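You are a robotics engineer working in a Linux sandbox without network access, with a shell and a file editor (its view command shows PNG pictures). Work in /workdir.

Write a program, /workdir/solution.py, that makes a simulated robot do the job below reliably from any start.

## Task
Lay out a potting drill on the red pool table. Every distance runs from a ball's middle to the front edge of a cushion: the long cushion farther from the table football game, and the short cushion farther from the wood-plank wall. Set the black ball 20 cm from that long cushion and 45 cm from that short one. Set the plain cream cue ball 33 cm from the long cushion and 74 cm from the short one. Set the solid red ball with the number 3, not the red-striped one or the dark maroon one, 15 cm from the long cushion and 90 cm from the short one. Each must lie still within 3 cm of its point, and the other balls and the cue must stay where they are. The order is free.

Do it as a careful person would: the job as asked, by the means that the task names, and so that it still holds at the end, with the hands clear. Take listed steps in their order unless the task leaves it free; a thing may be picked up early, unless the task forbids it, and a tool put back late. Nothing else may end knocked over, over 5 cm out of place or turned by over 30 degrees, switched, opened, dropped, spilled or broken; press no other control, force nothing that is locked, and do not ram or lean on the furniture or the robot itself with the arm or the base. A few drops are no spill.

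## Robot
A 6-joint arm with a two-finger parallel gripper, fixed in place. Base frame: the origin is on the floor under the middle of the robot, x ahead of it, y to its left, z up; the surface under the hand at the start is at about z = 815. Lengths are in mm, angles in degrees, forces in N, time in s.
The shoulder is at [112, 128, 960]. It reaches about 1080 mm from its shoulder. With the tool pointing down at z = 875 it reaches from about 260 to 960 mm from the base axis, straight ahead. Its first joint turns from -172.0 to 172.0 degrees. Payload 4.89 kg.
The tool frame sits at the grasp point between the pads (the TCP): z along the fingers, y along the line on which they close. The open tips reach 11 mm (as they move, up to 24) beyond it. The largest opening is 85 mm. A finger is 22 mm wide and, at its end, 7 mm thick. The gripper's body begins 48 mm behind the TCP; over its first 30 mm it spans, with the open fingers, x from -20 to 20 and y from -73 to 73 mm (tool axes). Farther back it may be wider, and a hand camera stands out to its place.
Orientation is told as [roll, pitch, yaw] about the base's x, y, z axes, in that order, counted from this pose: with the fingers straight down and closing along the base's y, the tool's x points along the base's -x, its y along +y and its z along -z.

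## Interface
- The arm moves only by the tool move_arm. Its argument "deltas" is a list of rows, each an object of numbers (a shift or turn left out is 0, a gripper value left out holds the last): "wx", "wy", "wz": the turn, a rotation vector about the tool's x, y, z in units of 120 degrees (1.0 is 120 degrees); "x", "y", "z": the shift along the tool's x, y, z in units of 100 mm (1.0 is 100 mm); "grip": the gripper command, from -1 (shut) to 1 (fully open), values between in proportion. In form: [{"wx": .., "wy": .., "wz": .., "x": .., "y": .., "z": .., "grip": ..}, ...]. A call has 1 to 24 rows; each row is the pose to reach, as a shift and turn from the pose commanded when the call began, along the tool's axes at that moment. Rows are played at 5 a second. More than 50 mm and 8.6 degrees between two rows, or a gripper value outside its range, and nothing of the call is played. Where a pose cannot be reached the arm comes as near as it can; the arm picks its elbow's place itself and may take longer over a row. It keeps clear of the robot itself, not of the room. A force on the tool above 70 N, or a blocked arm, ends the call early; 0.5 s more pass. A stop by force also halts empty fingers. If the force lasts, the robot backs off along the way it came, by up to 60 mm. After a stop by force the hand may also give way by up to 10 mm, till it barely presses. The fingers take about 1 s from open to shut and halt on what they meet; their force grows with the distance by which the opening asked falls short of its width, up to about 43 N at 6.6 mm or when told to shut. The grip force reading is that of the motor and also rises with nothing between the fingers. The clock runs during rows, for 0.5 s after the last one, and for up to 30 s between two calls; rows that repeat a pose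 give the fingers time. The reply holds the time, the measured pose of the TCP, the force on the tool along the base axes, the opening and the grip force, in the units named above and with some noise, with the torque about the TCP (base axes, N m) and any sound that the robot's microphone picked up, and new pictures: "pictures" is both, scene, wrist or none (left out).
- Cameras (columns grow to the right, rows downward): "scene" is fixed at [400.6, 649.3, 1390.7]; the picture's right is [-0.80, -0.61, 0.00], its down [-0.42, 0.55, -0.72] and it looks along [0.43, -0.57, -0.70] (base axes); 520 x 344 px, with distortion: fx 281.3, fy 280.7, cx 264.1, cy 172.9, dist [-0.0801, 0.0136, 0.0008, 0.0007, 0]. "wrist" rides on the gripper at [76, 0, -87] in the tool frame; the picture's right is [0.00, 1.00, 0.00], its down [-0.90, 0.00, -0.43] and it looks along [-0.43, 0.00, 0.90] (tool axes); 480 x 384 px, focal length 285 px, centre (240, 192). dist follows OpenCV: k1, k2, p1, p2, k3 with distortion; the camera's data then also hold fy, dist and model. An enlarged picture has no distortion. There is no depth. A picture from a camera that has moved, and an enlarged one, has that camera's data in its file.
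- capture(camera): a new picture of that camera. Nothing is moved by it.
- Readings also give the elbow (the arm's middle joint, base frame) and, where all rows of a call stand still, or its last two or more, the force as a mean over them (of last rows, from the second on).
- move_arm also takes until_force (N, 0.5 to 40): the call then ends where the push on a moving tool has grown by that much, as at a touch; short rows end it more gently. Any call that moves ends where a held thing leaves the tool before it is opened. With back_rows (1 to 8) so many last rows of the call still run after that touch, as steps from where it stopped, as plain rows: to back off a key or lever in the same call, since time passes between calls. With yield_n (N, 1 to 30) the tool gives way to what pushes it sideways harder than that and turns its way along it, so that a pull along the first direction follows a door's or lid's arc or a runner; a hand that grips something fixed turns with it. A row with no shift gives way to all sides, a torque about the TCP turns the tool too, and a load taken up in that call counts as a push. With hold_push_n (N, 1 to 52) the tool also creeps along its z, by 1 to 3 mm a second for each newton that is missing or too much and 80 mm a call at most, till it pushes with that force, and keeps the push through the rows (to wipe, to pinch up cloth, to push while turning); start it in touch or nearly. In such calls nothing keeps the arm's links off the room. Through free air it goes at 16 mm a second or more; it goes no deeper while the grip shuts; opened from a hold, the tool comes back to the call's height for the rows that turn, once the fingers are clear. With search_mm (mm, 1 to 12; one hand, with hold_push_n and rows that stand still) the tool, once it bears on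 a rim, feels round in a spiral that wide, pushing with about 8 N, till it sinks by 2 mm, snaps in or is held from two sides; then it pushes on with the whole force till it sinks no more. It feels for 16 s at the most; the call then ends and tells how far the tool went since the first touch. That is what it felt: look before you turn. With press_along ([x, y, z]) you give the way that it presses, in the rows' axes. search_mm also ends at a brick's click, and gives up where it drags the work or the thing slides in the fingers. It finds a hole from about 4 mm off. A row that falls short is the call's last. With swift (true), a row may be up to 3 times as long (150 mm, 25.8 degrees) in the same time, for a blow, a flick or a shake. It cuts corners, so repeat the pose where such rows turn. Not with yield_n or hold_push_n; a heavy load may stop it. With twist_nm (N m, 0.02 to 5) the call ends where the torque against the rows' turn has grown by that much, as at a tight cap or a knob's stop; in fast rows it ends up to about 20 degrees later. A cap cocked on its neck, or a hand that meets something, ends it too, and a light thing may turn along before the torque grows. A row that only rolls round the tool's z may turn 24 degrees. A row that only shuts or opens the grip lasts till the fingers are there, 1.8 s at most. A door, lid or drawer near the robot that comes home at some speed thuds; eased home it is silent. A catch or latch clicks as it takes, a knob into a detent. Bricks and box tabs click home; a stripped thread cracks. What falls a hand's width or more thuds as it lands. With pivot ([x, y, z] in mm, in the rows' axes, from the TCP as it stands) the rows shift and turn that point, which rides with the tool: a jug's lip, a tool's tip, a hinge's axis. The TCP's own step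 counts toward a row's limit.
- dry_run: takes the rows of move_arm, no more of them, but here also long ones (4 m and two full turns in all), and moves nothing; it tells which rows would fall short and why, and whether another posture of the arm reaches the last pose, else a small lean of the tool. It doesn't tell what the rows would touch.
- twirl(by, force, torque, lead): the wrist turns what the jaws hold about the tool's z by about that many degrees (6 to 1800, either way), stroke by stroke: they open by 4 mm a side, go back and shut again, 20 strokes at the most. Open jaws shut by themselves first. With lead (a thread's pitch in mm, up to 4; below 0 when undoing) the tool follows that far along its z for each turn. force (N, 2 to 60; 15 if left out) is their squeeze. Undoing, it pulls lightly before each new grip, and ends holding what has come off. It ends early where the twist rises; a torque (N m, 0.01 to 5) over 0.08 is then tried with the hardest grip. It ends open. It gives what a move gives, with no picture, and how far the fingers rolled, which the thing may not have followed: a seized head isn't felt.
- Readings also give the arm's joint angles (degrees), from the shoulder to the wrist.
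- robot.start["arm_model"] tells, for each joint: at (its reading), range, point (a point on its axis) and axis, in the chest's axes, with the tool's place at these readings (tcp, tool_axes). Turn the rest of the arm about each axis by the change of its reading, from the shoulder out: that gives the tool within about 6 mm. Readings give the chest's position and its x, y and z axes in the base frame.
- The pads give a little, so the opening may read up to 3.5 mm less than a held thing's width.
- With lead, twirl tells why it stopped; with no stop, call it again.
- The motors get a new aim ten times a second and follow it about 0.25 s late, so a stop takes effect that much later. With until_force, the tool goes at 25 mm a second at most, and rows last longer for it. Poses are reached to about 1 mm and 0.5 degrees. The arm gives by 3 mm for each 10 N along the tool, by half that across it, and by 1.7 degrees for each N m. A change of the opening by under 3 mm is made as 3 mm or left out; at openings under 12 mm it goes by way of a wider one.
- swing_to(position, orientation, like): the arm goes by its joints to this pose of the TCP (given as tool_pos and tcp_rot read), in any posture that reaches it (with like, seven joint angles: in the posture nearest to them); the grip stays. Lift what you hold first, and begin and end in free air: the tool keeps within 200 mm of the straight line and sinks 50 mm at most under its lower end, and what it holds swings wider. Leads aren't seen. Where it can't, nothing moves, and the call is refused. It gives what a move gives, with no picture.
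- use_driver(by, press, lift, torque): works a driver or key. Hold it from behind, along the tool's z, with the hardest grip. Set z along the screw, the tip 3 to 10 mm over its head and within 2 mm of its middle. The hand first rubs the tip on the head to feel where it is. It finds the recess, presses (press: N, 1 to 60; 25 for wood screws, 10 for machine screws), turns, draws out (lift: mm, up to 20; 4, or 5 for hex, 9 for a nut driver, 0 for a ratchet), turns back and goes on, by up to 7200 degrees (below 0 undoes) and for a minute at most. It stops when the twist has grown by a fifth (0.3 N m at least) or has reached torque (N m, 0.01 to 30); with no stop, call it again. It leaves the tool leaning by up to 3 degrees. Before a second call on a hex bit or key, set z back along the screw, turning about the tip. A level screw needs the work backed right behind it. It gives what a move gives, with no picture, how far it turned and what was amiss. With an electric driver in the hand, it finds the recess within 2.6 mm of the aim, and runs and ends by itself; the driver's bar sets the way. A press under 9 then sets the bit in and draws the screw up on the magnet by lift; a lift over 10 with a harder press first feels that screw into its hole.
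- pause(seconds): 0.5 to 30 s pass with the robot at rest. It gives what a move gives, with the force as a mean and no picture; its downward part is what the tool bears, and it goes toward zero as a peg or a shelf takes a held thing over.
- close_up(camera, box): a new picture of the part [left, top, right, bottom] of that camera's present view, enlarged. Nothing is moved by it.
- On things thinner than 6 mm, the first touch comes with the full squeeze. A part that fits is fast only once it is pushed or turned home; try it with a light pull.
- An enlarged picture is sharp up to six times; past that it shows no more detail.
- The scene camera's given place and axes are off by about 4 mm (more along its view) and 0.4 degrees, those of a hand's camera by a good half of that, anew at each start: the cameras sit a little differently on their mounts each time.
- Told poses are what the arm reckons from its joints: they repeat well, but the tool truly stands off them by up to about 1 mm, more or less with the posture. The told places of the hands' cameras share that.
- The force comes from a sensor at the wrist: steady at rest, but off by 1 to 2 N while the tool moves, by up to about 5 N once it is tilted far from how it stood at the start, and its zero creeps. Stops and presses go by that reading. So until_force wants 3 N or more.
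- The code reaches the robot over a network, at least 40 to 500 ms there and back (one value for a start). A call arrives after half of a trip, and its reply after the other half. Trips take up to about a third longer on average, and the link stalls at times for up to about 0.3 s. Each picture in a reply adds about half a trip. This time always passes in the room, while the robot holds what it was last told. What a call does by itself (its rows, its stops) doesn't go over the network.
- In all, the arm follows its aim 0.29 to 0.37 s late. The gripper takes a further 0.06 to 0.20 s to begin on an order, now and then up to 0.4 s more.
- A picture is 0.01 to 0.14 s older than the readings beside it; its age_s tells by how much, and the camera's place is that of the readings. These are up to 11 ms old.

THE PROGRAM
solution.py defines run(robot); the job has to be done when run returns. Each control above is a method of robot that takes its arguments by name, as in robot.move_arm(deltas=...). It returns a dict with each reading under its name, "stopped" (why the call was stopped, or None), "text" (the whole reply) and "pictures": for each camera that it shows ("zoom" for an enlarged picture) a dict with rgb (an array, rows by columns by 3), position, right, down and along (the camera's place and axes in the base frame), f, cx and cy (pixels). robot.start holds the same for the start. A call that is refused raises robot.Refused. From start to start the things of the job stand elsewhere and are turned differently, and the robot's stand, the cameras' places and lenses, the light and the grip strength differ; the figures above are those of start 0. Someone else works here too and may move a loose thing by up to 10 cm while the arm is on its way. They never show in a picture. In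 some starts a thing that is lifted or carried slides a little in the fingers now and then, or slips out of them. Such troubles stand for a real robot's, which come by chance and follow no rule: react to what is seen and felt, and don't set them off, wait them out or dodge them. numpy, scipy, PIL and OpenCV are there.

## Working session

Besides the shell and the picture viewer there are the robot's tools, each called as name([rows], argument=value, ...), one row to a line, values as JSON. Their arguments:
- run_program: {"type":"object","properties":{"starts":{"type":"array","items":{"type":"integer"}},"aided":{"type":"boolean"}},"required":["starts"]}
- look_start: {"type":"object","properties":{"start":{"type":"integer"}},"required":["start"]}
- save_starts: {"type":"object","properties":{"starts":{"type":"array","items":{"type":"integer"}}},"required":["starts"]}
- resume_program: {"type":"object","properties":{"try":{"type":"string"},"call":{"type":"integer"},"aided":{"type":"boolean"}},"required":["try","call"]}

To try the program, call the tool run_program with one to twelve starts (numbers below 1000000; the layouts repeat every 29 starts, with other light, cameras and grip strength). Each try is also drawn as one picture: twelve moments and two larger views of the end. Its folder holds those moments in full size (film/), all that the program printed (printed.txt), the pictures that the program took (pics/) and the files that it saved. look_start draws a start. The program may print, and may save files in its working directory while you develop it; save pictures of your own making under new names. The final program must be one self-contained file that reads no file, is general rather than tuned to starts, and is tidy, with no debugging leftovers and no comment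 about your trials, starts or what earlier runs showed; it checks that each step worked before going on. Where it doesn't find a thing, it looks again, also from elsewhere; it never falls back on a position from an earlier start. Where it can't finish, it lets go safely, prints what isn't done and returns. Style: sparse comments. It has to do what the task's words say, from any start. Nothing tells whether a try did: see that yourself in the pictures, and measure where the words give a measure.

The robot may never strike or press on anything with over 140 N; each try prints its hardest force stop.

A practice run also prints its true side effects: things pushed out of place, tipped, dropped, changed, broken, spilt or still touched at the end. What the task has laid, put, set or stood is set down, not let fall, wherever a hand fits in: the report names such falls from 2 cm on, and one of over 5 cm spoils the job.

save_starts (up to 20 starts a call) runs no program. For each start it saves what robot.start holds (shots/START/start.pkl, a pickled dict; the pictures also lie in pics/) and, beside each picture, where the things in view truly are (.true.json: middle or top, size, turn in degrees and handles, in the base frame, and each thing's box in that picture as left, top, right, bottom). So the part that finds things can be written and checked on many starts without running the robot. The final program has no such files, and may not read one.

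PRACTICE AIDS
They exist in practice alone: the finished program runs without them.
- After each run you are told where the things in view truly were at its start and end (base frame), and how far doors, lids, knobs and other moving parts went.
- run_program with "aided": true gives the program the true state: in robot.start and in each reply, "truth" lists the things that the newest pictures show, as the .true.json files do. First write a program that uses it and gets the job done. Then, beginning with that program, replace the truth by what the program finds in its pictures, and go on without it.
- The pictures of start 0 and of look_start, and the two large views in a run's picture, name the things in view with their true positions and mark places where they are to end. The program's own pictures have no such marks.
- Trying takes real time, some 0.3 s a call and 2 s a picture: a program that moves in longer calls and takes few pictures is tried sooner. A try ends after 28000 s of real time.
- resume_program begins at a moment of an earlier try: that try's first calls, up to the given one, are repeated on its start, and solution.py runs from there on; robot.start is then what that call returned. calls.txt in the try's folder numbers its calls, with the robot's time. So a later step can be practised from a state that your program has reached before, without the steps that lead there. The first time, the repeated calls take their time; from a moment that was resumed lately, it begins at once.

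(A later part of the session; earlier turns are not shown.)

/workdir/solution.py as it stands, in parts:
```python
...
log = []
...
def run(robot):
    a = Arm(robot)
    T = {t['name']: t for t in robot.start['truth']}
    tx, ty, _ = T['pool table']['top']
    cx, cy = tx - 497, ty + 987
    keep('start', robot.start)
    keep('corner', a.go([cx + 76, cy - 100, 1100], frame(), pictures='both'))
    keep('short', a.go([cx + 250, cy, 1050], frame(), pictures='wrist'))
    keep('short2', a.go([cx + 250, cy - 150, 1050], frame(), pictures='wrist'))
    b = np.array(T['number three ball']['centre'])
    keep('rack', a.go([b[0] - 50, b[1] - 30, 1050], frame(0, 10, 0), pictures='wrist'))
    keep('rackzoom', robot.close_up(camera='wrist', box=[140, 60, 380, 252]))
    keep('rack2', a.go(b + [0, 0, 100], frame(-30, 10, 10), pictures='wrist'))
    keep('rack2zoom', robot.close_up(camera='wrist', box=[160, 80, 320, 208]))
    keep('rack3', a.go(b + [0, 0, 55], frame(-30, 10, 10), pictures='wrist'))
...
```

View /workdir/my/ex1.png

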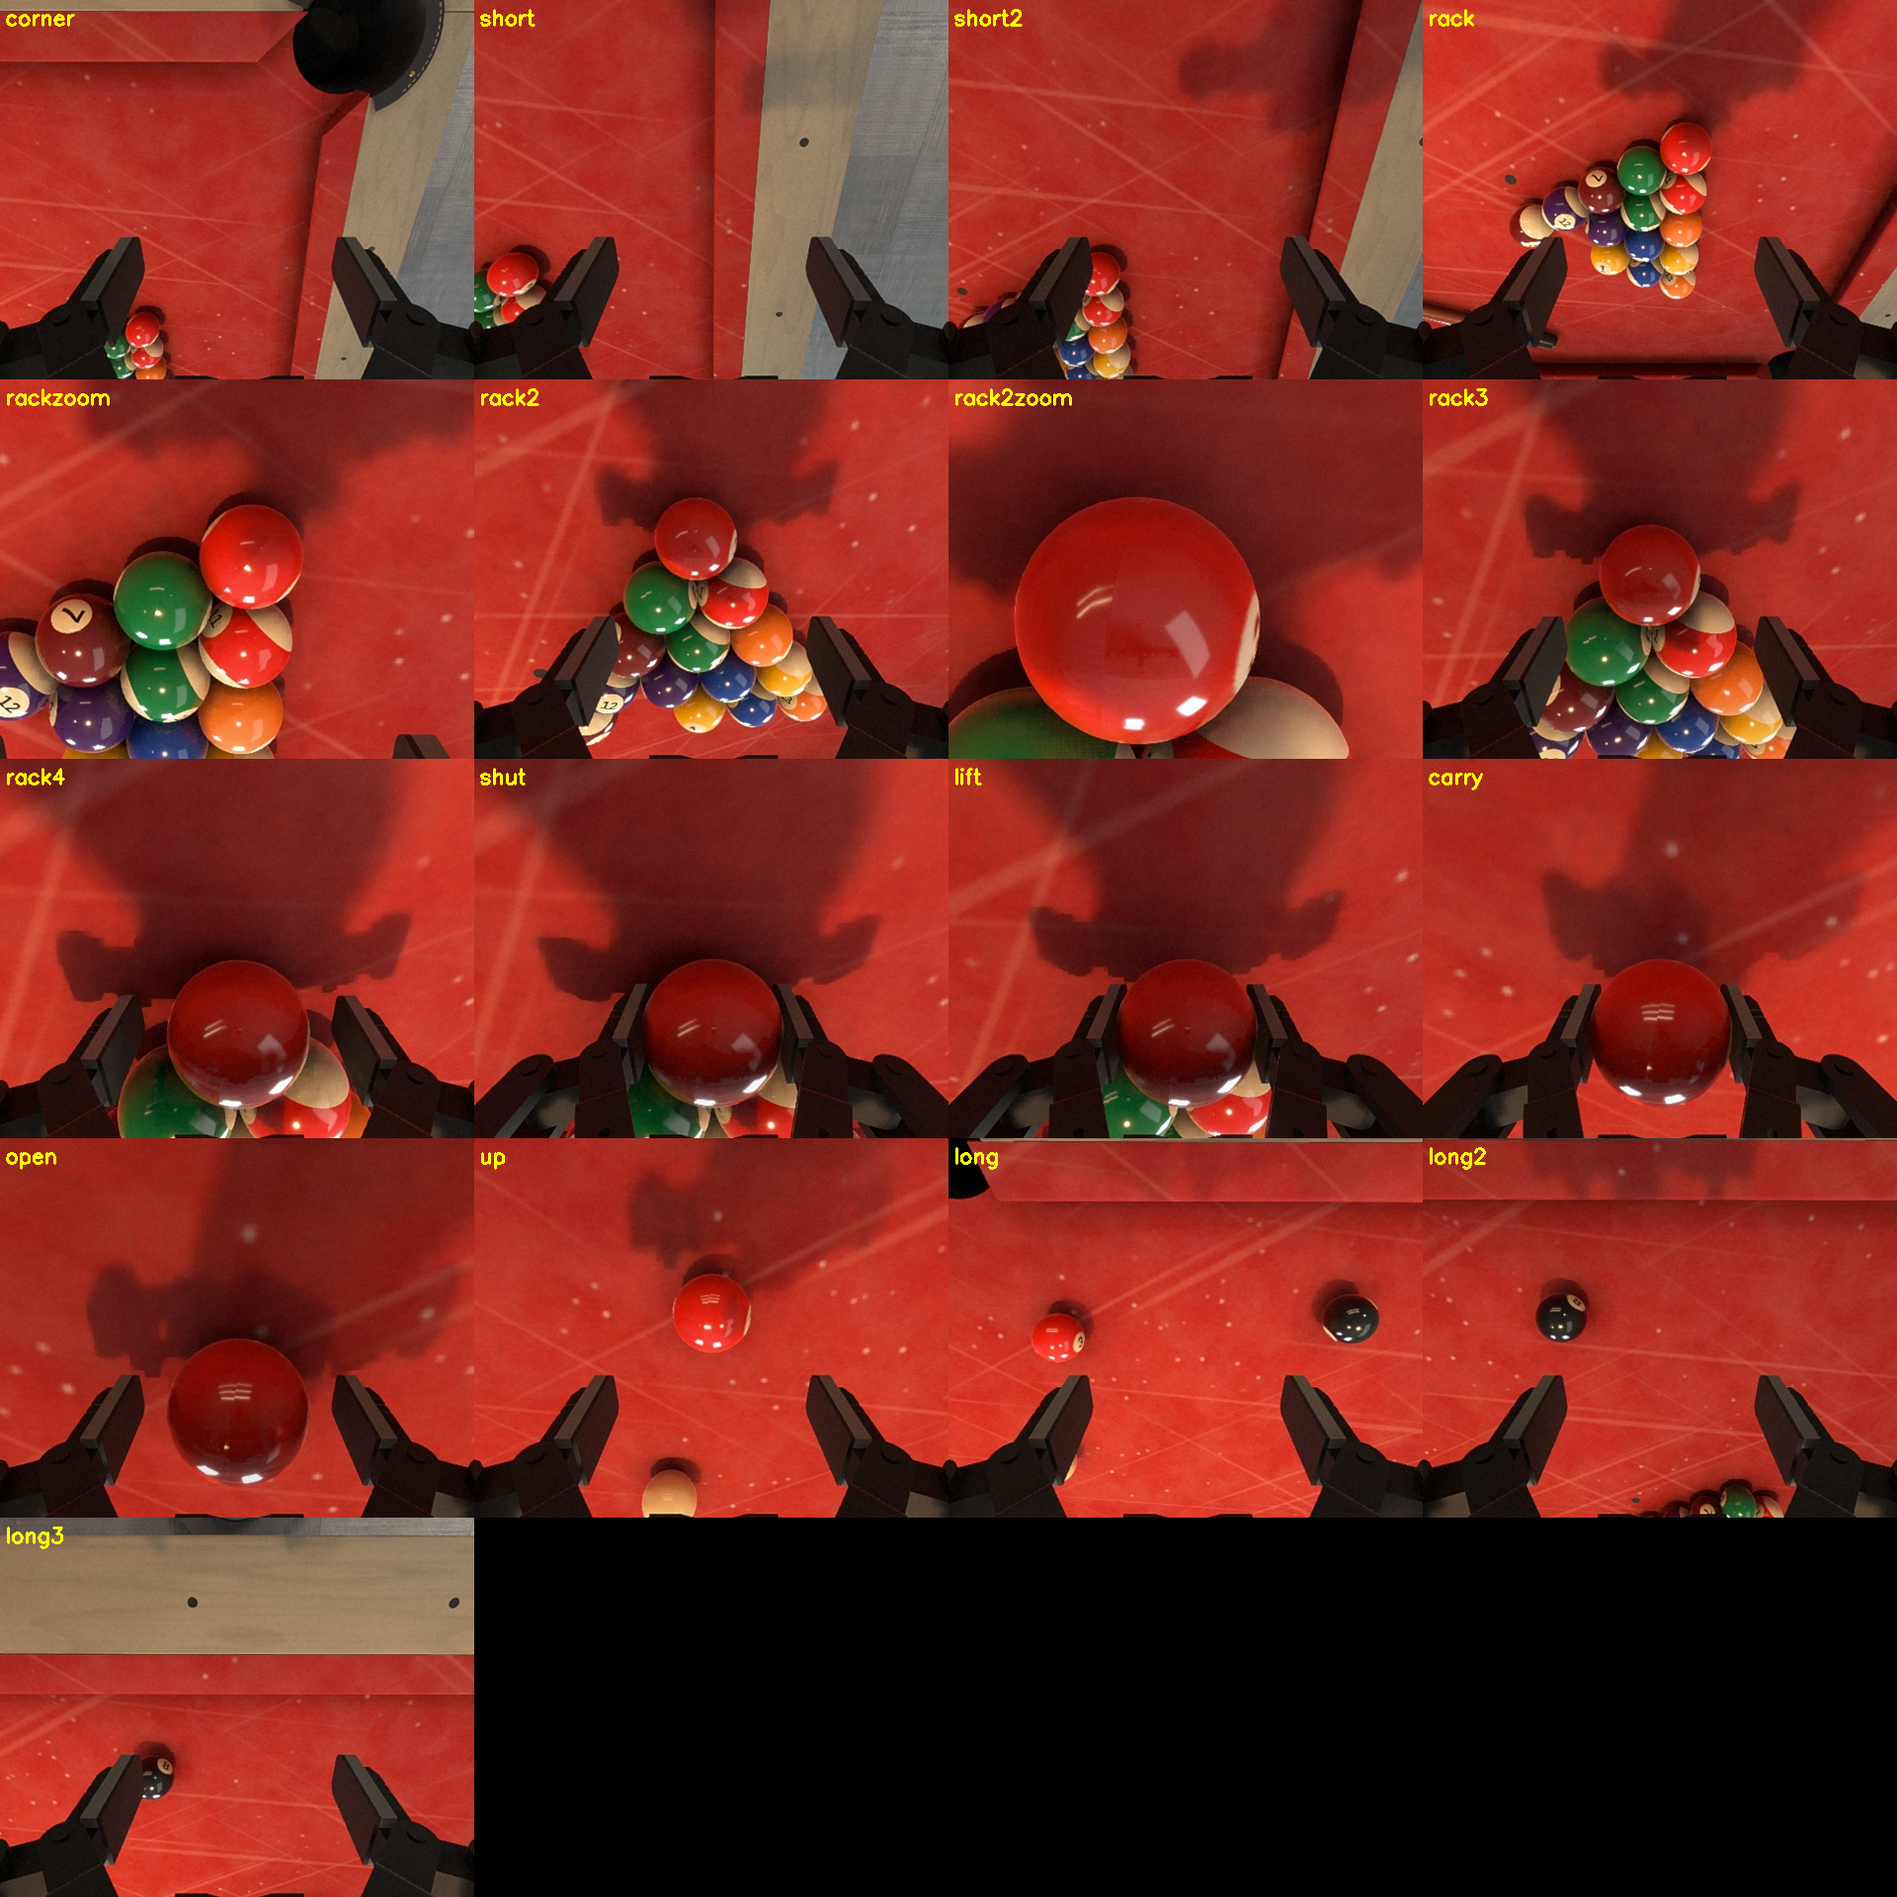

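View /workdir/runs/004_start0/pics/006_zoom.png

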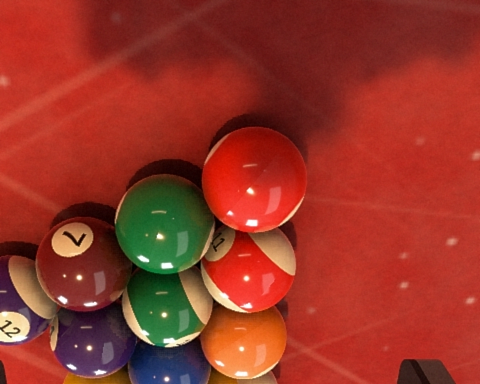

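```bash
cd /workdir; cat > my/t1.py <<'EOF'
import pickle,numpy as np,cv2
from scipy.ndimage import map_coordinates
L=dict(pickle.load(open('runs/004_start0/log.pkl','rb')))
def proj(p,P):
    d=P-p['position']; z=d@p['along']
    return np.stack([p['cx']+p['f']*(d@p['right'])/z,p['cy']+p['f']*(d@p['down'])/z],-1)
def prof(p,axis,c,o,z):
    s=np.arange(c-100,c+100,0.5)
    P=np.zeros((len(s),len(o),3));P[...,axis]=s[:,None];P[...,1-axis]=o;P[...,2]=z
    uv=proj(p,P)-0.5
    return s,np.stack([map_coordinates(p['rgb'][...,k].astype(float),[uv[...,1],uv[...,0]],order=1,cval=np.nan) for k in range(3)],-1).mean(1)
import matplotlib; matplotlib.use('Agg'); import matplotlib.pyplot as plt
f,ax=plt.subplots(2,2,figsize=(16,10))
for j,z in enumerate((850,858)):
  for n,o in (('corner',np.arange(150,300,2)),('long',np.arange(-400,-200,2)),('long2',np.arange(-100,100,2)),('long3',np.arange(-100,100,2))):
    s,v=prof(L[n]['pictures']['wrist'],0,408,o,z); ax[0,j].plot(s,v[:,0],label=n); ax[0,j].plot(s,v[:,1])
  for n,o in (('corner',np.arange(520,620,2)),('short',np.arange(600,750,2)),('short2',np.arange(600,750,2))):
    s,v=prof(L[n]['pictures']['wrist'],1,453,o,z); ax[1,j].plot(s,v[:,0],label=n); ax[1,j].plot(s,v[:,1])
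for a in ax.flat: a.legend();a.grid()
plt.tight_layout();plt.savefig('my/prof.png')
EOF
python3 my/t1.py
```

```text
Traceback (most recent call last):
  File "/workdir/my/t1.py", line 12, in <module>
    import matplotlib; matplotlib.use('Agg'); import matplotlib.pyplot as plt
    ^^^^^^^^^^^^^^^^^
ModuleNotFoundError: No module named 'matplotlib'
```

```bash
cd /workdir; python3 - <<'EOF'
src=open('my/t1.py').read().split('import matplotlib')[0]
exec(src)
from scipy.ndimage import gaussian_filter1d as g
for z in (845,850,855,860):
  print('z',z)
  for n,ax,c,o in (('corner',0,408,np.arange(150,300,2)),('long',0,408,np.arange(-400,-200,2)),('long2',0,408,np.arange(-100,100,2)),('long3',0,408,np.arange(-100,100,2)),('corner',1,453,np.arange(520,620,2)),('short',1,453,np.arange(600,750,2)),('short2',1,453,np.arange(600,750,2))):
    s,v=prof(L[n]['pictures']['wrist'],ax,c,o,z)
    sg=1 if ax==0 else -1
    dr=np.nan_to_num(g(np.log(v[:,0]),2,order=1))*sg; dg=np.nan_to_num(g(v[:,1]/v[:,0],2,order=1))*sg
    m=abs(s-c)<25
    print('  ',n,ax,'nose',s[m][dr[m].argmin()],round(dr[m].min(),3),'wood',s[dg.argmin()],round(dg.min(),3))
s,v=prof(L['long3']['pictures']['wrist'],0,408,np.arange(-100,100,2),855)
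print(np.c_[s,v][::6].round())
EOF
```

```text
z 845
   corner 0 nose 414.5 -0.084 wood 367.0 -0.086
   long 0 nose 414.5 -0.074 wood 368.5 -0.032
   long2 0 nose 415.0 -0.064 wood 415.0 -0.014
   long3 0 nose 417.0 -0.038 wood 371.0 -0.085
   corner 1 nose 456.5 -0.069 wood 506.0 -0.066
   short 1 nose 455.5 -0.057 wood 503.0 -0.078
   short2 1 nose 456.5 -0.133 wood 507.5 -0.076
z 850
   corner 0 nose 414.5 -0.086 wood 367.5 -0.085
   long 0 nose 414.0 -0.073 wood 369.5 -0.022
   long2 0 nose 415.0 -0.063 wood 414.5 -0.014
   long3 0 nose 414.5 -0.038 wood 369.5 -0.086
   corner 1 nose 455.0 -0.07 wood 503.5 -0.067
   short 1 nose 455.5 -0.057 wood 502.0 -0.078
   short2 1 nose 454.0 -0.131 wood 504.0 -0.076
z 855
   corner 0 nose 414.5 -0.086 wood 368.5 -0.086
   long 0 nose 414.0 -0.075 wood 370.0 -0.028
   long2 0 nose 414.5 -0.064 wood 414.5 -0.015
   long3 0 nose 412.5 -0.038 wood 368.0 -0.085
   corner 1 nose 453.5 -0.071 wood 501.5 -0.067
   short 1 nose 455.5 -0.057 wood 501.0 -0.078
   short2 1 nose 451.0 -0.133 wood 500.5 -0.077
z 860
   corner 0 nose 414.5 -0.085 wood 369.0 -0.087
   long 0 nose 414.0 -0.076 wood 370.5 -0.035
   long2 0 nose 414.5 -0.065 wood 414.5 -0.014
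   long3 0 nose 410.5 -0.039 wood 367.0 -0.086
   corner 1 nose 452.0 -0.072 wood 499.0 -0.067
   short 1 nose 455.0 -0.057 wood 500.5 -0.08
   short2 1 nose 448.5 -0.134 wood 497.0 -0.077
[[308. 153. 125.  94.]
 [311. 153. 125.  94.]
 [314. 153. 124.  94.]
 [317. 152. 124.  93.]
 [320. 150. 122.  92.]
 [323. 153. 125.  94.]
 [326. 157. 128.  96.]
 [329. 156. 128.  96.]
 [332. 159. 130.  98.]
 [335. 159. 130.  98.]
 [338. 160. 131.  98.]
 [341. 159. 130.  97.]
 [344. 159. 130.  97.]
 [347. 158. 128.  96.]
 [350. 158. 128.  96.]
 [353. 160. 130.  97.]
 [356. 162. 132.  99.]
 [359. 163. 133.  99.]
 [362. 162. 132.  99.]
 [365. 160. 131.  98.]
 [368. 140.  87.  67.]
 [371. 168.  48.  38.]
 [374. 173.  49.  40.]
 [377. 174.  49.  40.]
 [380. 175.  49.  39.]
 [383. 176.  49.  39.]
 [386. 177.  50.  40.]
 [389. 178.  51.  41.]
 [392. 180.  53.  43.]
 [395. 180.  53.  42.]
 [398. 181.  53.  42.]
 [401. 182.  53.  42.]
 [404. 184.  54.  43.]
 [407. 185.  54.  43.]
 [410. 187.  54.  45.]
 [413. 157.  35.  27.]
 [416. 150.  36.  27.]
 [419. 154.  38.  29.]
 [422. 160.  39.  30.]
 [425. 166.  41.  31.]
 [428. 171.  44.  33.]
 [431. 176.  45.  34.]
 [434. 178.  46.  35.]
 [437. 179.  46.  35.]
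 [440. 180.  46.  35.]
 [443. 181.  47.  36.]
 [446. 182.  48.  37.]
 [449. 185.  50.  38.]
 [452. 184.  49.  37.]
 [455. 185.  50.  38.]
 [458. 185.  50.  38.]
 [461. 185.  50.  38.]
 [464. 186.  50.  38.]
 [467. 186.  50.  38.]
 [470. 186.  51.  38.]
 [473. 184.  49.  37.]
 [476. 181.  48.  36.]
 [479. 178.  47.  36.]
 [482. 177.  47.  36.]
 [485. 175.  47.  35.]
 [488. 173.  46.  35.]
 [491. 172.  45.  34.]
 [494. 173.  46.  35.]
 [497. 174.  46.  35.]
 [500. 177.  49.  37.]
 [503. 178.  49.  37.]
 [506. 180.  50.  38.]]
```

```bash
cd /workdir; cat > my/vis.py <<'EOF'
import cv2
import numpy as np
from scipy.ndimage import gaussian_filter1d, maximum_filter
from scipy.spatial.transform import Rotation

CLOTH_Z = 815.0
RADIUS = 28.5
BALL_Z = CLOTH_Z + RADIUS
DOWN = np.diag([-1.0, 1.0, -1.0])


def unit(v):
    return v / np.linalg.norm(v, axis=-1, keepdims=True)


def tool_pose(reply):
    turn = Rotation.from_euler("xyz", reply["tcp_rot"], degrees=True)
    return np.array(reply["tool_pos"], float), turn.as_matrix() @ DOWN


class View:
    def __init__(self, pic, tool=None):
        self.rgb = np.asarray(pic["rgb"], np.float32)
        self.eye = np.array(pic["position"], float)
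        self.axes = unit(np.array([pic["right"], pic["down"], pic["along"]], float))
        self.f = np.array([pic["f"], pic.get("fy", pic["f"])], float)
        self.c = np.array([pic["cx"], pic["cy"]], float) - 0.5
        self.dist = pic.get("dist")
        self.clear = np.ones(self.rgb.shape[:2], np.float32)
        if tool is not None:
            self._mask_hand(*tool)

    def _mask_hand(self, pos, rot):
        parts = [((-14, 14), (39, 53), (-30, 15)), ((-20, 20), (39, 73), (-62, -26))]
        for side in (-1, 1):
            for xs, ys, zs in parts:
                box = np.array([(x, side * y, z) for x in xs for y in ys for z in zs])
                hull = cv2.convexHull(self.project(pos + box @ rot.T).astype(np.int32))
                cv2.fillConvexPoly(self.clear, hull, 0)

    def project(self, points):
        d = (points - self.eye) @ self.axes.T
        return d[..., :2] / np.maximum(d[..., 2:], 1e-3) * self.f + self.c

    def rays(self, px):
        xy = (px - self.c) / self.f
        if self.dist is not None:
            xy = cv2.undistortPoints(xy.reshape(-1, 1, 2), np.eye(3), np.array(self.dist, float)).reshape(xy.shape)
        return unit(xy @ self.axes[:2] + self.axes[2])

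    def on_plane(self, px, z):
        d = self.rays(px)
        return self.eye + d * ((z - self.eye[2]) / np.minimum(d[..., 2:], -1e-3))
EOF
cat > my/t2.py <<'EOF'
import pickle,sys
sys.path.insert(0,'my')
from vis import *
ims=[];F=[]
for s in range(29):
    d=pickle.load(open(f'shots/{s}/start.pkl','rb'))
    p,R=tool_pose(d)
    v=View(d['pictures']['wrist'],(p,R))
    im=v.rgb
    red=(im[...,0]-im[...,1])>45
    dark=~red&(im.max(-1)<110)
    n,lab=cv2.connectedComponents(dark.astype(np.uint8))
    out=[]
    for seed in ((330,70),(330,410)):
        ys,xs=np.nonzero(lab==lab[seed])
        m=ys>200
        ys,xs=ys[m],xs[m]
        top=ys.min(); mm=(ys>top+15)&(ys<top+35)
        out+= [top, xs[mm].max() if seed[1]<240 else xs[mm].min()]
    print(s,np.round(R.T@(v.eye-p),1),out,(out[1]+out[3])/2-239.5,out[3]-out[1])
    if s<12:
        im=im.copy(); im[v.clear==0,2]+=90
        ims.append(np.clip(im,0,255).astype(np.uint8))
M=np.vstack([np.hstack(ims[i:i+4]) for i in range(0,len(ims),4)])
cv2.imwrite('my/mask.png',M[...,::-1])
EOF
python3 my/t2.py
```

```text
0 [ 75.8  -1.  -87.4] [np.int64(241), np.int64(144), np.int64(241), np.int64(337)] 1.0 193
1 [ 75.4  -1.1 -87.8] [np.int64(233), np.int64(148), np.int64(232), np.int64(339)] 4.0 191
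2 [ 76.4   0.7 -87.2] [np.int64(235), np.int64(142), np.int64(234), np.int64(341)] 2.0 199
3 [ 76.8  -0.6 -87.4] [np.int64(238), np.int64(138), np.int64(238), np.int64(335)] -3.0 197
4 [ 75.1   1.  -87.5] [np.int64(237), np.int64(131), np.int64(238), np.int64(341)] -3.5 210
5 [ 75.    1.1 -87.7] [np.int64(234), np.int64(144), np.int64(234), np.int64(341)] 3.0 197
6 [ 76.7  -0.6 -87.4] [np.int64(240), np.int64(138), np.int64(201), np.int64(407)] 33.0 269
7 [ 74.7   0.8 -87.3] [np.int64(219), np.int64(140), np.int64(239), np.int64(335)] -2.0 195
8 [ 76.7   0.6 -87.3] [np.int64(236), np.int64(132), np.int64(236), np.int64(340)] -3.5 208
9 [ 76.5  -0.5 -87.5] [np.int64(235), np.int64(137), np.int64(235), np.int64(333)] -4.5 196
10 [ 74.4   0.  -87.7] [np.int64(235), np.int64(143), np.int64(201), np.int64(351)] 7.5 208
11 [ 74.9  -0.9 -87.5] [np.int64(241), np.int64(141), np.int64(242), np.int64(342)] 2.0 201
12 [ 76.3   0.3 -87.5] [np.int64(232), np.int64(140), np.int64(231), np.int64(340)] 0.5 200
13 [ 76.6  -0.4 -87.5] [np.int64(236), np.int64(145), np.int64(236), np.int64(344)] 5.0 199
14 [ 75.2  -0.6 -87.3] [np.int64(244), np.int64(135), np.int64(243), np.int64(337)] -3.5 202
15 [ 74.6   0.2 -87.4] [np.int64(235), np.int64(140), np.int64(236), np.int64(341)] 1.0 201
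16 [ 76.5   0.3 -87.2] [np.int64(235), np.int64(142), np.int64(236), np.int64(342)] 2.5 200
17 [ 75.4  -1.2 -87.3] [np.int64(239), np.int64(143), np.int64(239), np.int64(341)] 2.5 198
18 [ 76.4  -0.8 -87.9] [np.int64(242), np.int64(144), np.int64(241), np.int64(341)] 3.0 197
19 [ 77.    0.1 -87.6] [np.int64(243), np.int64(145), np.int64(201), np.int64(401)] 33.5 256
20 [ 76.2   0.6 -87.5] [np.int64(241), np.int64(141), np.int64(241), np.int64(338)] 0.0 197
21 [ 75.4  -0.9 -87.2] [np.int64(236), np.int64(136), np.int64(236), np.int64(334)] -4.5 198
22 [ 76.5   0.2 -87.3] [np.int64(238), np.int64(144), np.int64(238), np.int64(341)] 3.0 197
23 [ 76.1  -1.1 -87.8] [np.int64(240), np.int64(140), np.int64(240), np.int64(342)] 1.5 202
24 [ 76.7   0.7 -87.8] [np.int64(231), np.int64(137), np.int64(232), np.int64(334)] -4.0 197
25 [ 76.4  -1.2 -87.7] [np.int64(239), np.int64(143), np.int64(238), np.int64(341)] 2.5 198
26 [ 76.   -0.7 -87.6] [np.int64(237), np.int64(136), np.int64(236), np.int64(333)] -5.0 197
27 [ 74.8   0.  -87.4] [np.int64(236), np.int64(144), np.int64(236), np.int64(340)] 2.5 196
28 [ 75.9   0.7 -87.6] [np.int64(238), np.int64(138), np.int64(238), np.int64(338)] -1.5 200
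```

View /workdir/my/mask.png

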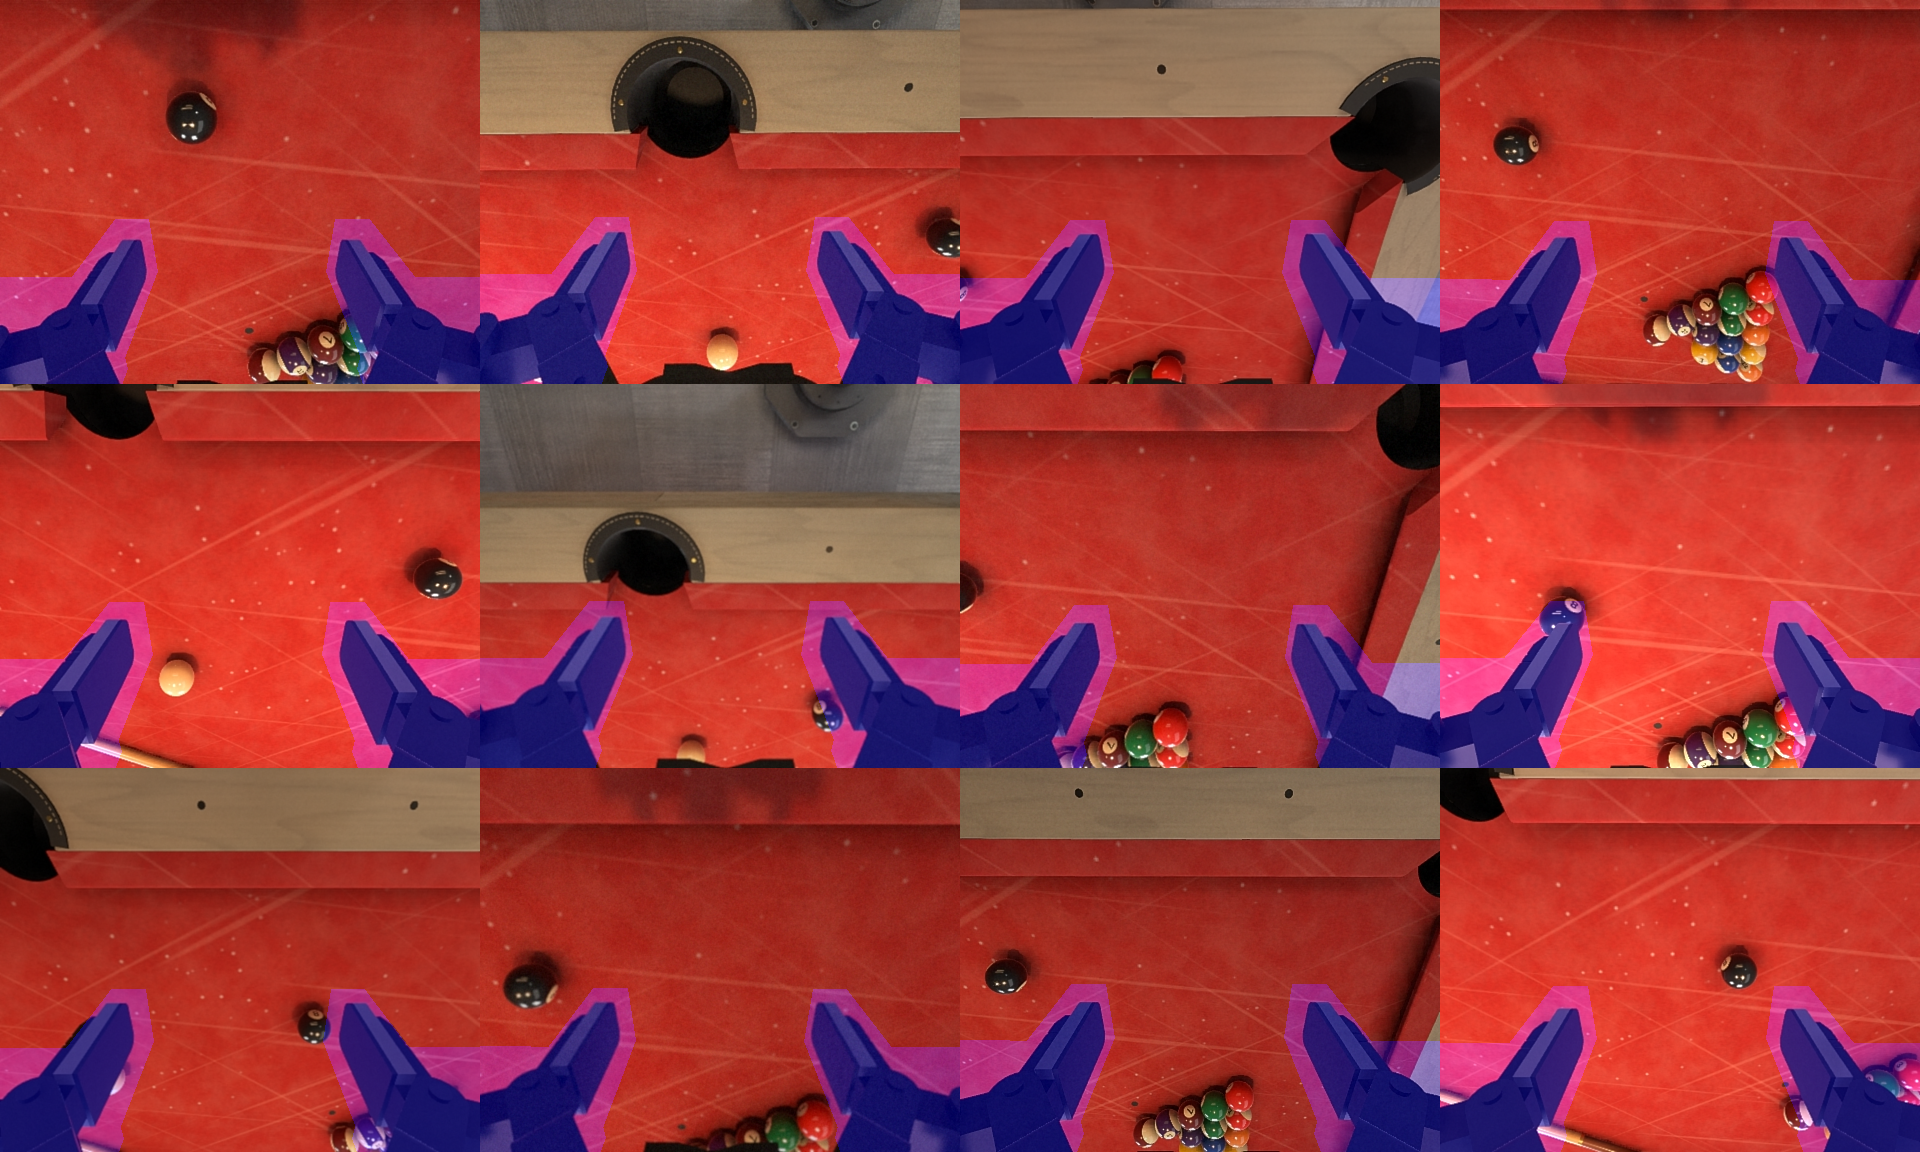

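```bash
cd /workdir; cat > my/vis.py <<'EOF'
from dataclasses import dataclass

import cv2
import numpy as np
from scipy.ndimage import gaussian_filter1d, maximum_filter
from scipy.spatial.transform import Rotation

CLOTH_Z = 815.0
RADIUS = 28.5
BALL_Z = CLOTH_Z + RADIUS
RAIL_Z = CLOTH_Z + 39
NOSE_Z = CLOTH_Z + 35
DOWN = np.diag([-1.0, 1.0, -1.0])


def norm(v):
    return np.linalg.norm(v, axis=-1)


def unit(v):
    return v / np.maximum(norm(v), 1e-9)[..., None]


def at_height(xy, z):
    xy = np.asarray(xy, float)
    return np.concatenate([xy, np.full(xy.shape[:-1] + (1,), z)], -1)


def tool_pose(reply):
    turn = Rotation.from_euler("xyz", reply["tcp_rot"], degrees=True)
    return np.array(reply["tool_pos"], float), turn.as_matrix() @ DOWN


def sample(image, px):
    flat = px.reshape(-1, px.shape[-2], 2).astype(np.float32)
    parts = [cv2.remap(image, flat[i:i + 30000], None, cv2.INTER_LINEAR)
             for i in range(0, len(flat), 30000)]
    return np.concatenate(parts).reshape(px.shape[:-1] + image.shape[2:])


class View:
    """A picture with its camera; `clear` is 1 where the open hand does not hide the table."""

    def __init__(self, pic, tool=None):
        self.rgb = np.asarray(pic["rgb"], np.float32)
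        self.eye = np.array(pic["position"], float)
        self.axes = unit(np.array([pic["right"], pic["down"], pic["along"]], float))
        self.f = np.array([pic["f"], pic.get("fy", pic["f"])], float)
        self.c = np.array([pic["cx"], pic["cy"]], float) - 0.5
        self.dist = pic.get("dist")
        self.clear = np.zeros(self.rgb.shape[:2], np.float32)
        self.clear[2:-2, 2:-2] = 1
        if tool is not None:
            self._mask_hand(*tool)

    def _mask_hand(self, pos, rot):
        parts = [((-14, 14), (39, 57), (-30, 15)), ((-20, 20), (39, 73), (-62, -30)),
                 ((-20, 20), (0, 73), (-62, -54))]
        for side in (-1, 1):
            for xs, ys, zs in parts:
                box = np.array([(x, side * y, z) for x in xs for y in ys for z in zs])
                hull = cv2.convexHull(self.project(pos + box @ rot.T).astype(np.int32))
                cv2.fillConvexPoly(self.clear, hull, 0)

    def project(self, points):
        d = (points - self.eye) @ self.axes.T
        return d[..., :2] / np.maximum(d[..., 2:], 1.0) * self.f + self.c

    def rays(self, px):
        xy = (px - self.c) / self.f
        if self.dist is not None:
            xy = cv2.undistortPoints(xy.reshape(-1, 1, 2), np.eye(3),
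                                     np.array(self.dist, float)).reshape(xy.shape)
        return unit(xy @ self.axes[:2] + self.axes[2])

    def on_plane(self, px, z):
        d = self.rays(px)
        return self.eye + d * ((z - self.eye[2]) / np.minimum(d[..., 2:], -1e-3))

    def pixels(self, step=1):
        h, w = self.clear.shape
        return np.dstack(np.meshgrid(np.arange(0, w, step), np.arange(0, h, step))).astype(float)

    def outline(self, centres, count, scale=1.0):
        """Pixels round the outline of balls at these centres."""
        d = centres - self.eye
        n = unit(d)
        a = unit(np.cross(n, self.axes[1]))
        b = np.cross(n, a)
        t = np.arange(count)[:, None] * 2 * np.pi / count
        r = (scale * RADIUS / np.sqrt(1 - (RADIUS / norm(d)) ** 2))[..., None, None]
        return self.project(centres[..., None, :]
                            + r * (np.cos(t) * a[..., None, :] + np.sin(t) * b[..., None, :]))


def edge_tensor(view):
    log = cv2.GaussianBlur(np.log(view.rgb + 25), (0, 0), 0.8)
    gx = cv2.Sobel(log, cv2.CV_32F, 1, 0, scale=1 / 8)
    gy = cv2.Sobel(log, cv2.CV_32F, 0, 1, scale=1 / 8)
    t = np.dstack([(gx * gx).sum(-1), (gx * gy).sum(-1), (gy * gy).sum(-1)])
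    return t / (t[..., :1] + t[..., 2:] + 0.03 ** 2)


def ring_score(view, tensor, centres, count):
    """How much of each ball's outline is backed by an edge that runs along it."""
    px = view.outline(centres, count)
    along = unit(np.roll(px, 1, -2) - np.roll(px, -1, -2))
    x, y = along[..., 0], along[..., 1]
    t = sample(tensor, px)
    across = t[..., 0] * y * y - 2 * t[..., 1] * x * y + t[..., 2] * x * x
    seen = sample(view.clear, px)
    total = t[..., 0] + t[..., 2]
    fit = np.maximum(across - 4 * (total - across), -0.3 * total)
    return (fit * seen).sum(-1) / np.maximum(seen.sum(-1), 0.8 * count)


def find_circles(view, least=0.3):
    tensor = edge_tensor(view)
    grid = view.on_plane(view.pixels(2), BALL_Z)
    near = norm(grid - view.eye) < 2.2 * (view.eye[2] - BALL_Z)
    score = np.zeros(near.shape)
    score[near] = ring_score(view, cv2.GaussianBlur(tensor, (0, 0), 1.0), grid[near], 40)
    peaks = (score == maximum_filter(score, 7)) & (score > least / 2)
    found = []
    for centre in grid[peaks]:
        for span in (1.0, 0.3):
            steps = np.linspace(-span, span, 7) * 2.5 * norm(centre - view.eye) / view.f[0]
            tries = centre + at_height(np.dstack(np.meshgrid(steps, steps)).reshape(-1, 2), 0)
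            scores = ring_score(view, tensor, tries, 96)
            centre = tries[scores.argmax()]
        found.append((scores.max(), centre))
    kept = []
    for s, centre in sorted(found, key=lambda f: -f[0]):
        if s > least and all(norm(centre - c) > 1.7 * RADIUS for _, c in kept):
            kept.append((s, centre))
    return kept
EOF
cat > my/t3.py <<'EOF'
import pickle,sys,json,time
sys.path.insert(0,'my')
from vis import *
L=pickle.load(open('runs/004_start0/log.pkl','rb'))
items=[(n,r,r['truth']) for n,r in L if 'wrist' in r['pictures'] and n not in('shut','lift','carry')]
for s in range(29):
    items.append((str(s),pickle.load(open(f'shots/{s}/start.pkl','rb')),json.load(open(f'shots/{s}/pics/000_wrist.true.json'))['things']))
ims=[]
for n,r,T in items:
    v=View(r['pictures']['wrist'],tool_pose(r))
    t=time.time();C=find_circles(v,0.2);t=time.time()-t
    im=r['pictures']['wrist']['rgb'].copy()
    errs=[]
    for s,c in C:
        cv2.polylines(im,[(v.outline(c,40)*8).astype(np.int32)],True,(0,255,255) if s>0.35 else (255,255,0),1,cv2.LINE_AA,3)
        u=v.project(c).astype(int);cv2.putText(im,'%d'%(s*100),(u[0]-9,u[1]+4),0,0.45,(255,255,255),1)
        for th in T:
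            if 'centre' in th and norm(np.array(th['centre'])-c)<20: errs.append((th['name'].split()[-2],np.round(c-th['centre'],1)[:2].tolist(),round(float(s),2)))
    print(n,round(t,2),errs)
    cv2.putText(im,n,(5,25),0,0.7,(255,255,0),2)
    ims.append(im)
for k in range(0,len(ims),16):
    I=ims[k:k+16]
    while len(I)%4: I.append(ims[0]*0)
    cv2.imwrite(f'my/det{k//16}.png',np.vstack([np.hstack(I[i:i+4]) for i in range(0,len(I),4)])[...,::-1])
EOF
python3 my/t3.py
```

```text
start 0.31 [('eight', [3.7, -0.5], 0.66), ('seven', [2.7, -3.2], 0.44), ('six', [2.6, -5.3], 0.37)]
corner 0.22 [('three', [3.4, -0.3], 0.43)]
short 0.2 [('three', [3.8, 0.3], 0.5)]
short2 0.21 [('eleven', [4.2, -1.2], 0.48), ('three', [2.8, 0.1], 0.41), ('nine', [2.8, -0.9], 0.35)]
rack 0.19 [('six', [5.5, -2.0], 0.68), ('three', [5.2, -2.6], 0.62), ('eleven', [4.7, -2.2], 0.5), ('fourteen', [7.8, -1.9], 0.47), ('thirteen', [8.9, -2.1], 0.44), ('nine', [6.5, -1.6], 0.42), ('seven', [4.8, -0.2], 0.41), ('one', [7.9, -3.5], 0.4), ('five', [6.8, -1.9], 0.36), ('fifteen', [6.7, -1.3], 0.34), ('ten', [9.2, -2.6], 0.33), ('twelve', [5.8, -2.6], 0.32), ('two', [6.6, -2.6], 0.31)]
rack2 0.19 [('three', [4.1, -2.2], 0.79), ('six', [4.1, -2.4], 0.61), ('eleven', [4.2, -2.7], 0.55), ('five', [4.7, -2.5], 0.5), ('thirteen', [5.8, -3.1], 0.37), ('fourteen', [6.0, -3.5], 0.36), ('ten', [5.3, -3.9], 0.3), ('one', [5.6, -3.0], 0.27), ('four', [4.9, -1.0], 0.27), ('twelve', [2.6, -1.1], 0.23)]
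rack3 0.19 [('three', [3.3, -2.1], 0.77), ('eleven', [3.1, -2.5], 0.53), ('six', [3.8, -2.6], 0.52), ('five', [3.3, -2.3], 0.42), ('nine', [3.0, -2.6], 0.34), ('fourteen', [4.2, -3.4], 0.3), ('seven', [2.5, -0.9], 0.25), ('two', [1.4, -2.4], 0.25)]
rack4 0.18 [('three', [2.9, -1.9], 0.67)]
open 0.19 [('three', [3.3, -2.4], 0.41)]
up 0.22 [('cue', [1.8, -1.7], 0.71), ('three', [3.8, -1.6], 0.61)]
long 0.22 [('eight', [5.9, -1.9], 0.66), ('three', [4.6, -0.7], 0.62)]
long2 0.21 [('eight', [3.8, -0.4], 0.73)]
long3 0.2 [('eight', [4.0, -1.3], 0.49)]
0 0.2 [('eight', [3.7, -0.5], 0.66), ('seven', [2.7, -3.2], 0.44), ('six', [2.6, -5.3], 0.37)]
1 0.2 [('cue', [-4.6, 2.1], 0.85), ('eight', [-3.1, -2.9], 0.5)]
2 0.21 []
3 0.2 [('eight', [-0.4, -0.7], 0.74), ('three', [-1.8, -3.2], 0.56)]
4 0.22 [('cue', [3.4, -2.7], 0.89), ('eight', [1.5, 6.2], 0.7)]
5 0.23 [('eight', [2.7, 3.2], 0.39), ('cue', [-2.7, 3.4], 0.36)]
6 0.23 [('three', [-0.9, -2.4], 0.53)]
7 0.21 [('six', [0.9, -1.9], 0.58), ('three', [0.9, -2.1], 0.36), ('eight', [-12.0, 4.0], 0.35)]
8 0.22 [('eight', [-0.6, 2.6], 0.56)]
9 0.21 [('eight', [-0.7, -1.1], 0.62), ('three', [-4.7, -7.4], 0.46)]
10 0.22 [('eight', [2.1, -0.5], 0.75), ('three', [-2.9, -1.1], 0.48)]
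11 0.21 [('eight', [5.9, -1.4], 0.71)]
12 0.21 [('eight', [-3.4, -1.2], 0.68), ('cue', [-4.4, 2.9], 0.66)]
13 0.23 [('three', [-3.5, 0.6], 0.44)]
14 0.21 [('eight', [3.5, -1.7], 0.75)]
15 0.21 [('eight', [2.1, 1.1], 0.66), ('three', [0.7, -2.1], 0.48)]
16 0.22 [('eight', [1.9, 2.2], 0.7)]
17 0.23 [('cue', [1.4, -1.5], 0.92), ('eight', [0.1, -1.2], 0.73)]
18 0.25 [('eight', [2.4, 3.0], 0.57)]
19 0.2 [('three', [-0.2, 1.5], 0.65), ('six', [1.1, -0.2], 0.48)]
20 0.21 [('eight', [2.4, 1.3], 0.6)]
21 0.21 [('eight', [-0.3, -2.1], 0.77)]
22 0.22 [('eight', [4.3, 2.6], 0.63), ('cue', [3.0, 1.3], 0.56)]
23 0.2 [('eight', [-0.2, -1.6], 0.74)]
24 0.22 [('eight', [-5.2, 0.1], 0.71), ('twelve', [-6.1, -5.1], 0.61), ('seven', [-5.2, -4.2], 0.49), ('six', [-4.6, -5.5], 0.39)]
25 0.28 [('three', [1.4, -2.8], 0.51)]
26 0.21 [('eight', [-0.3, -6.8], 0.66), ('three', [-2.0, -5.6], 0.58)]
27 0.2 [('three', [-0.1, -2.9], 0.51)]
28 0.2 [('eight', [3.6, -0.0], 0.67), ('cue', [4.0, 0.1], 0.5)]
```

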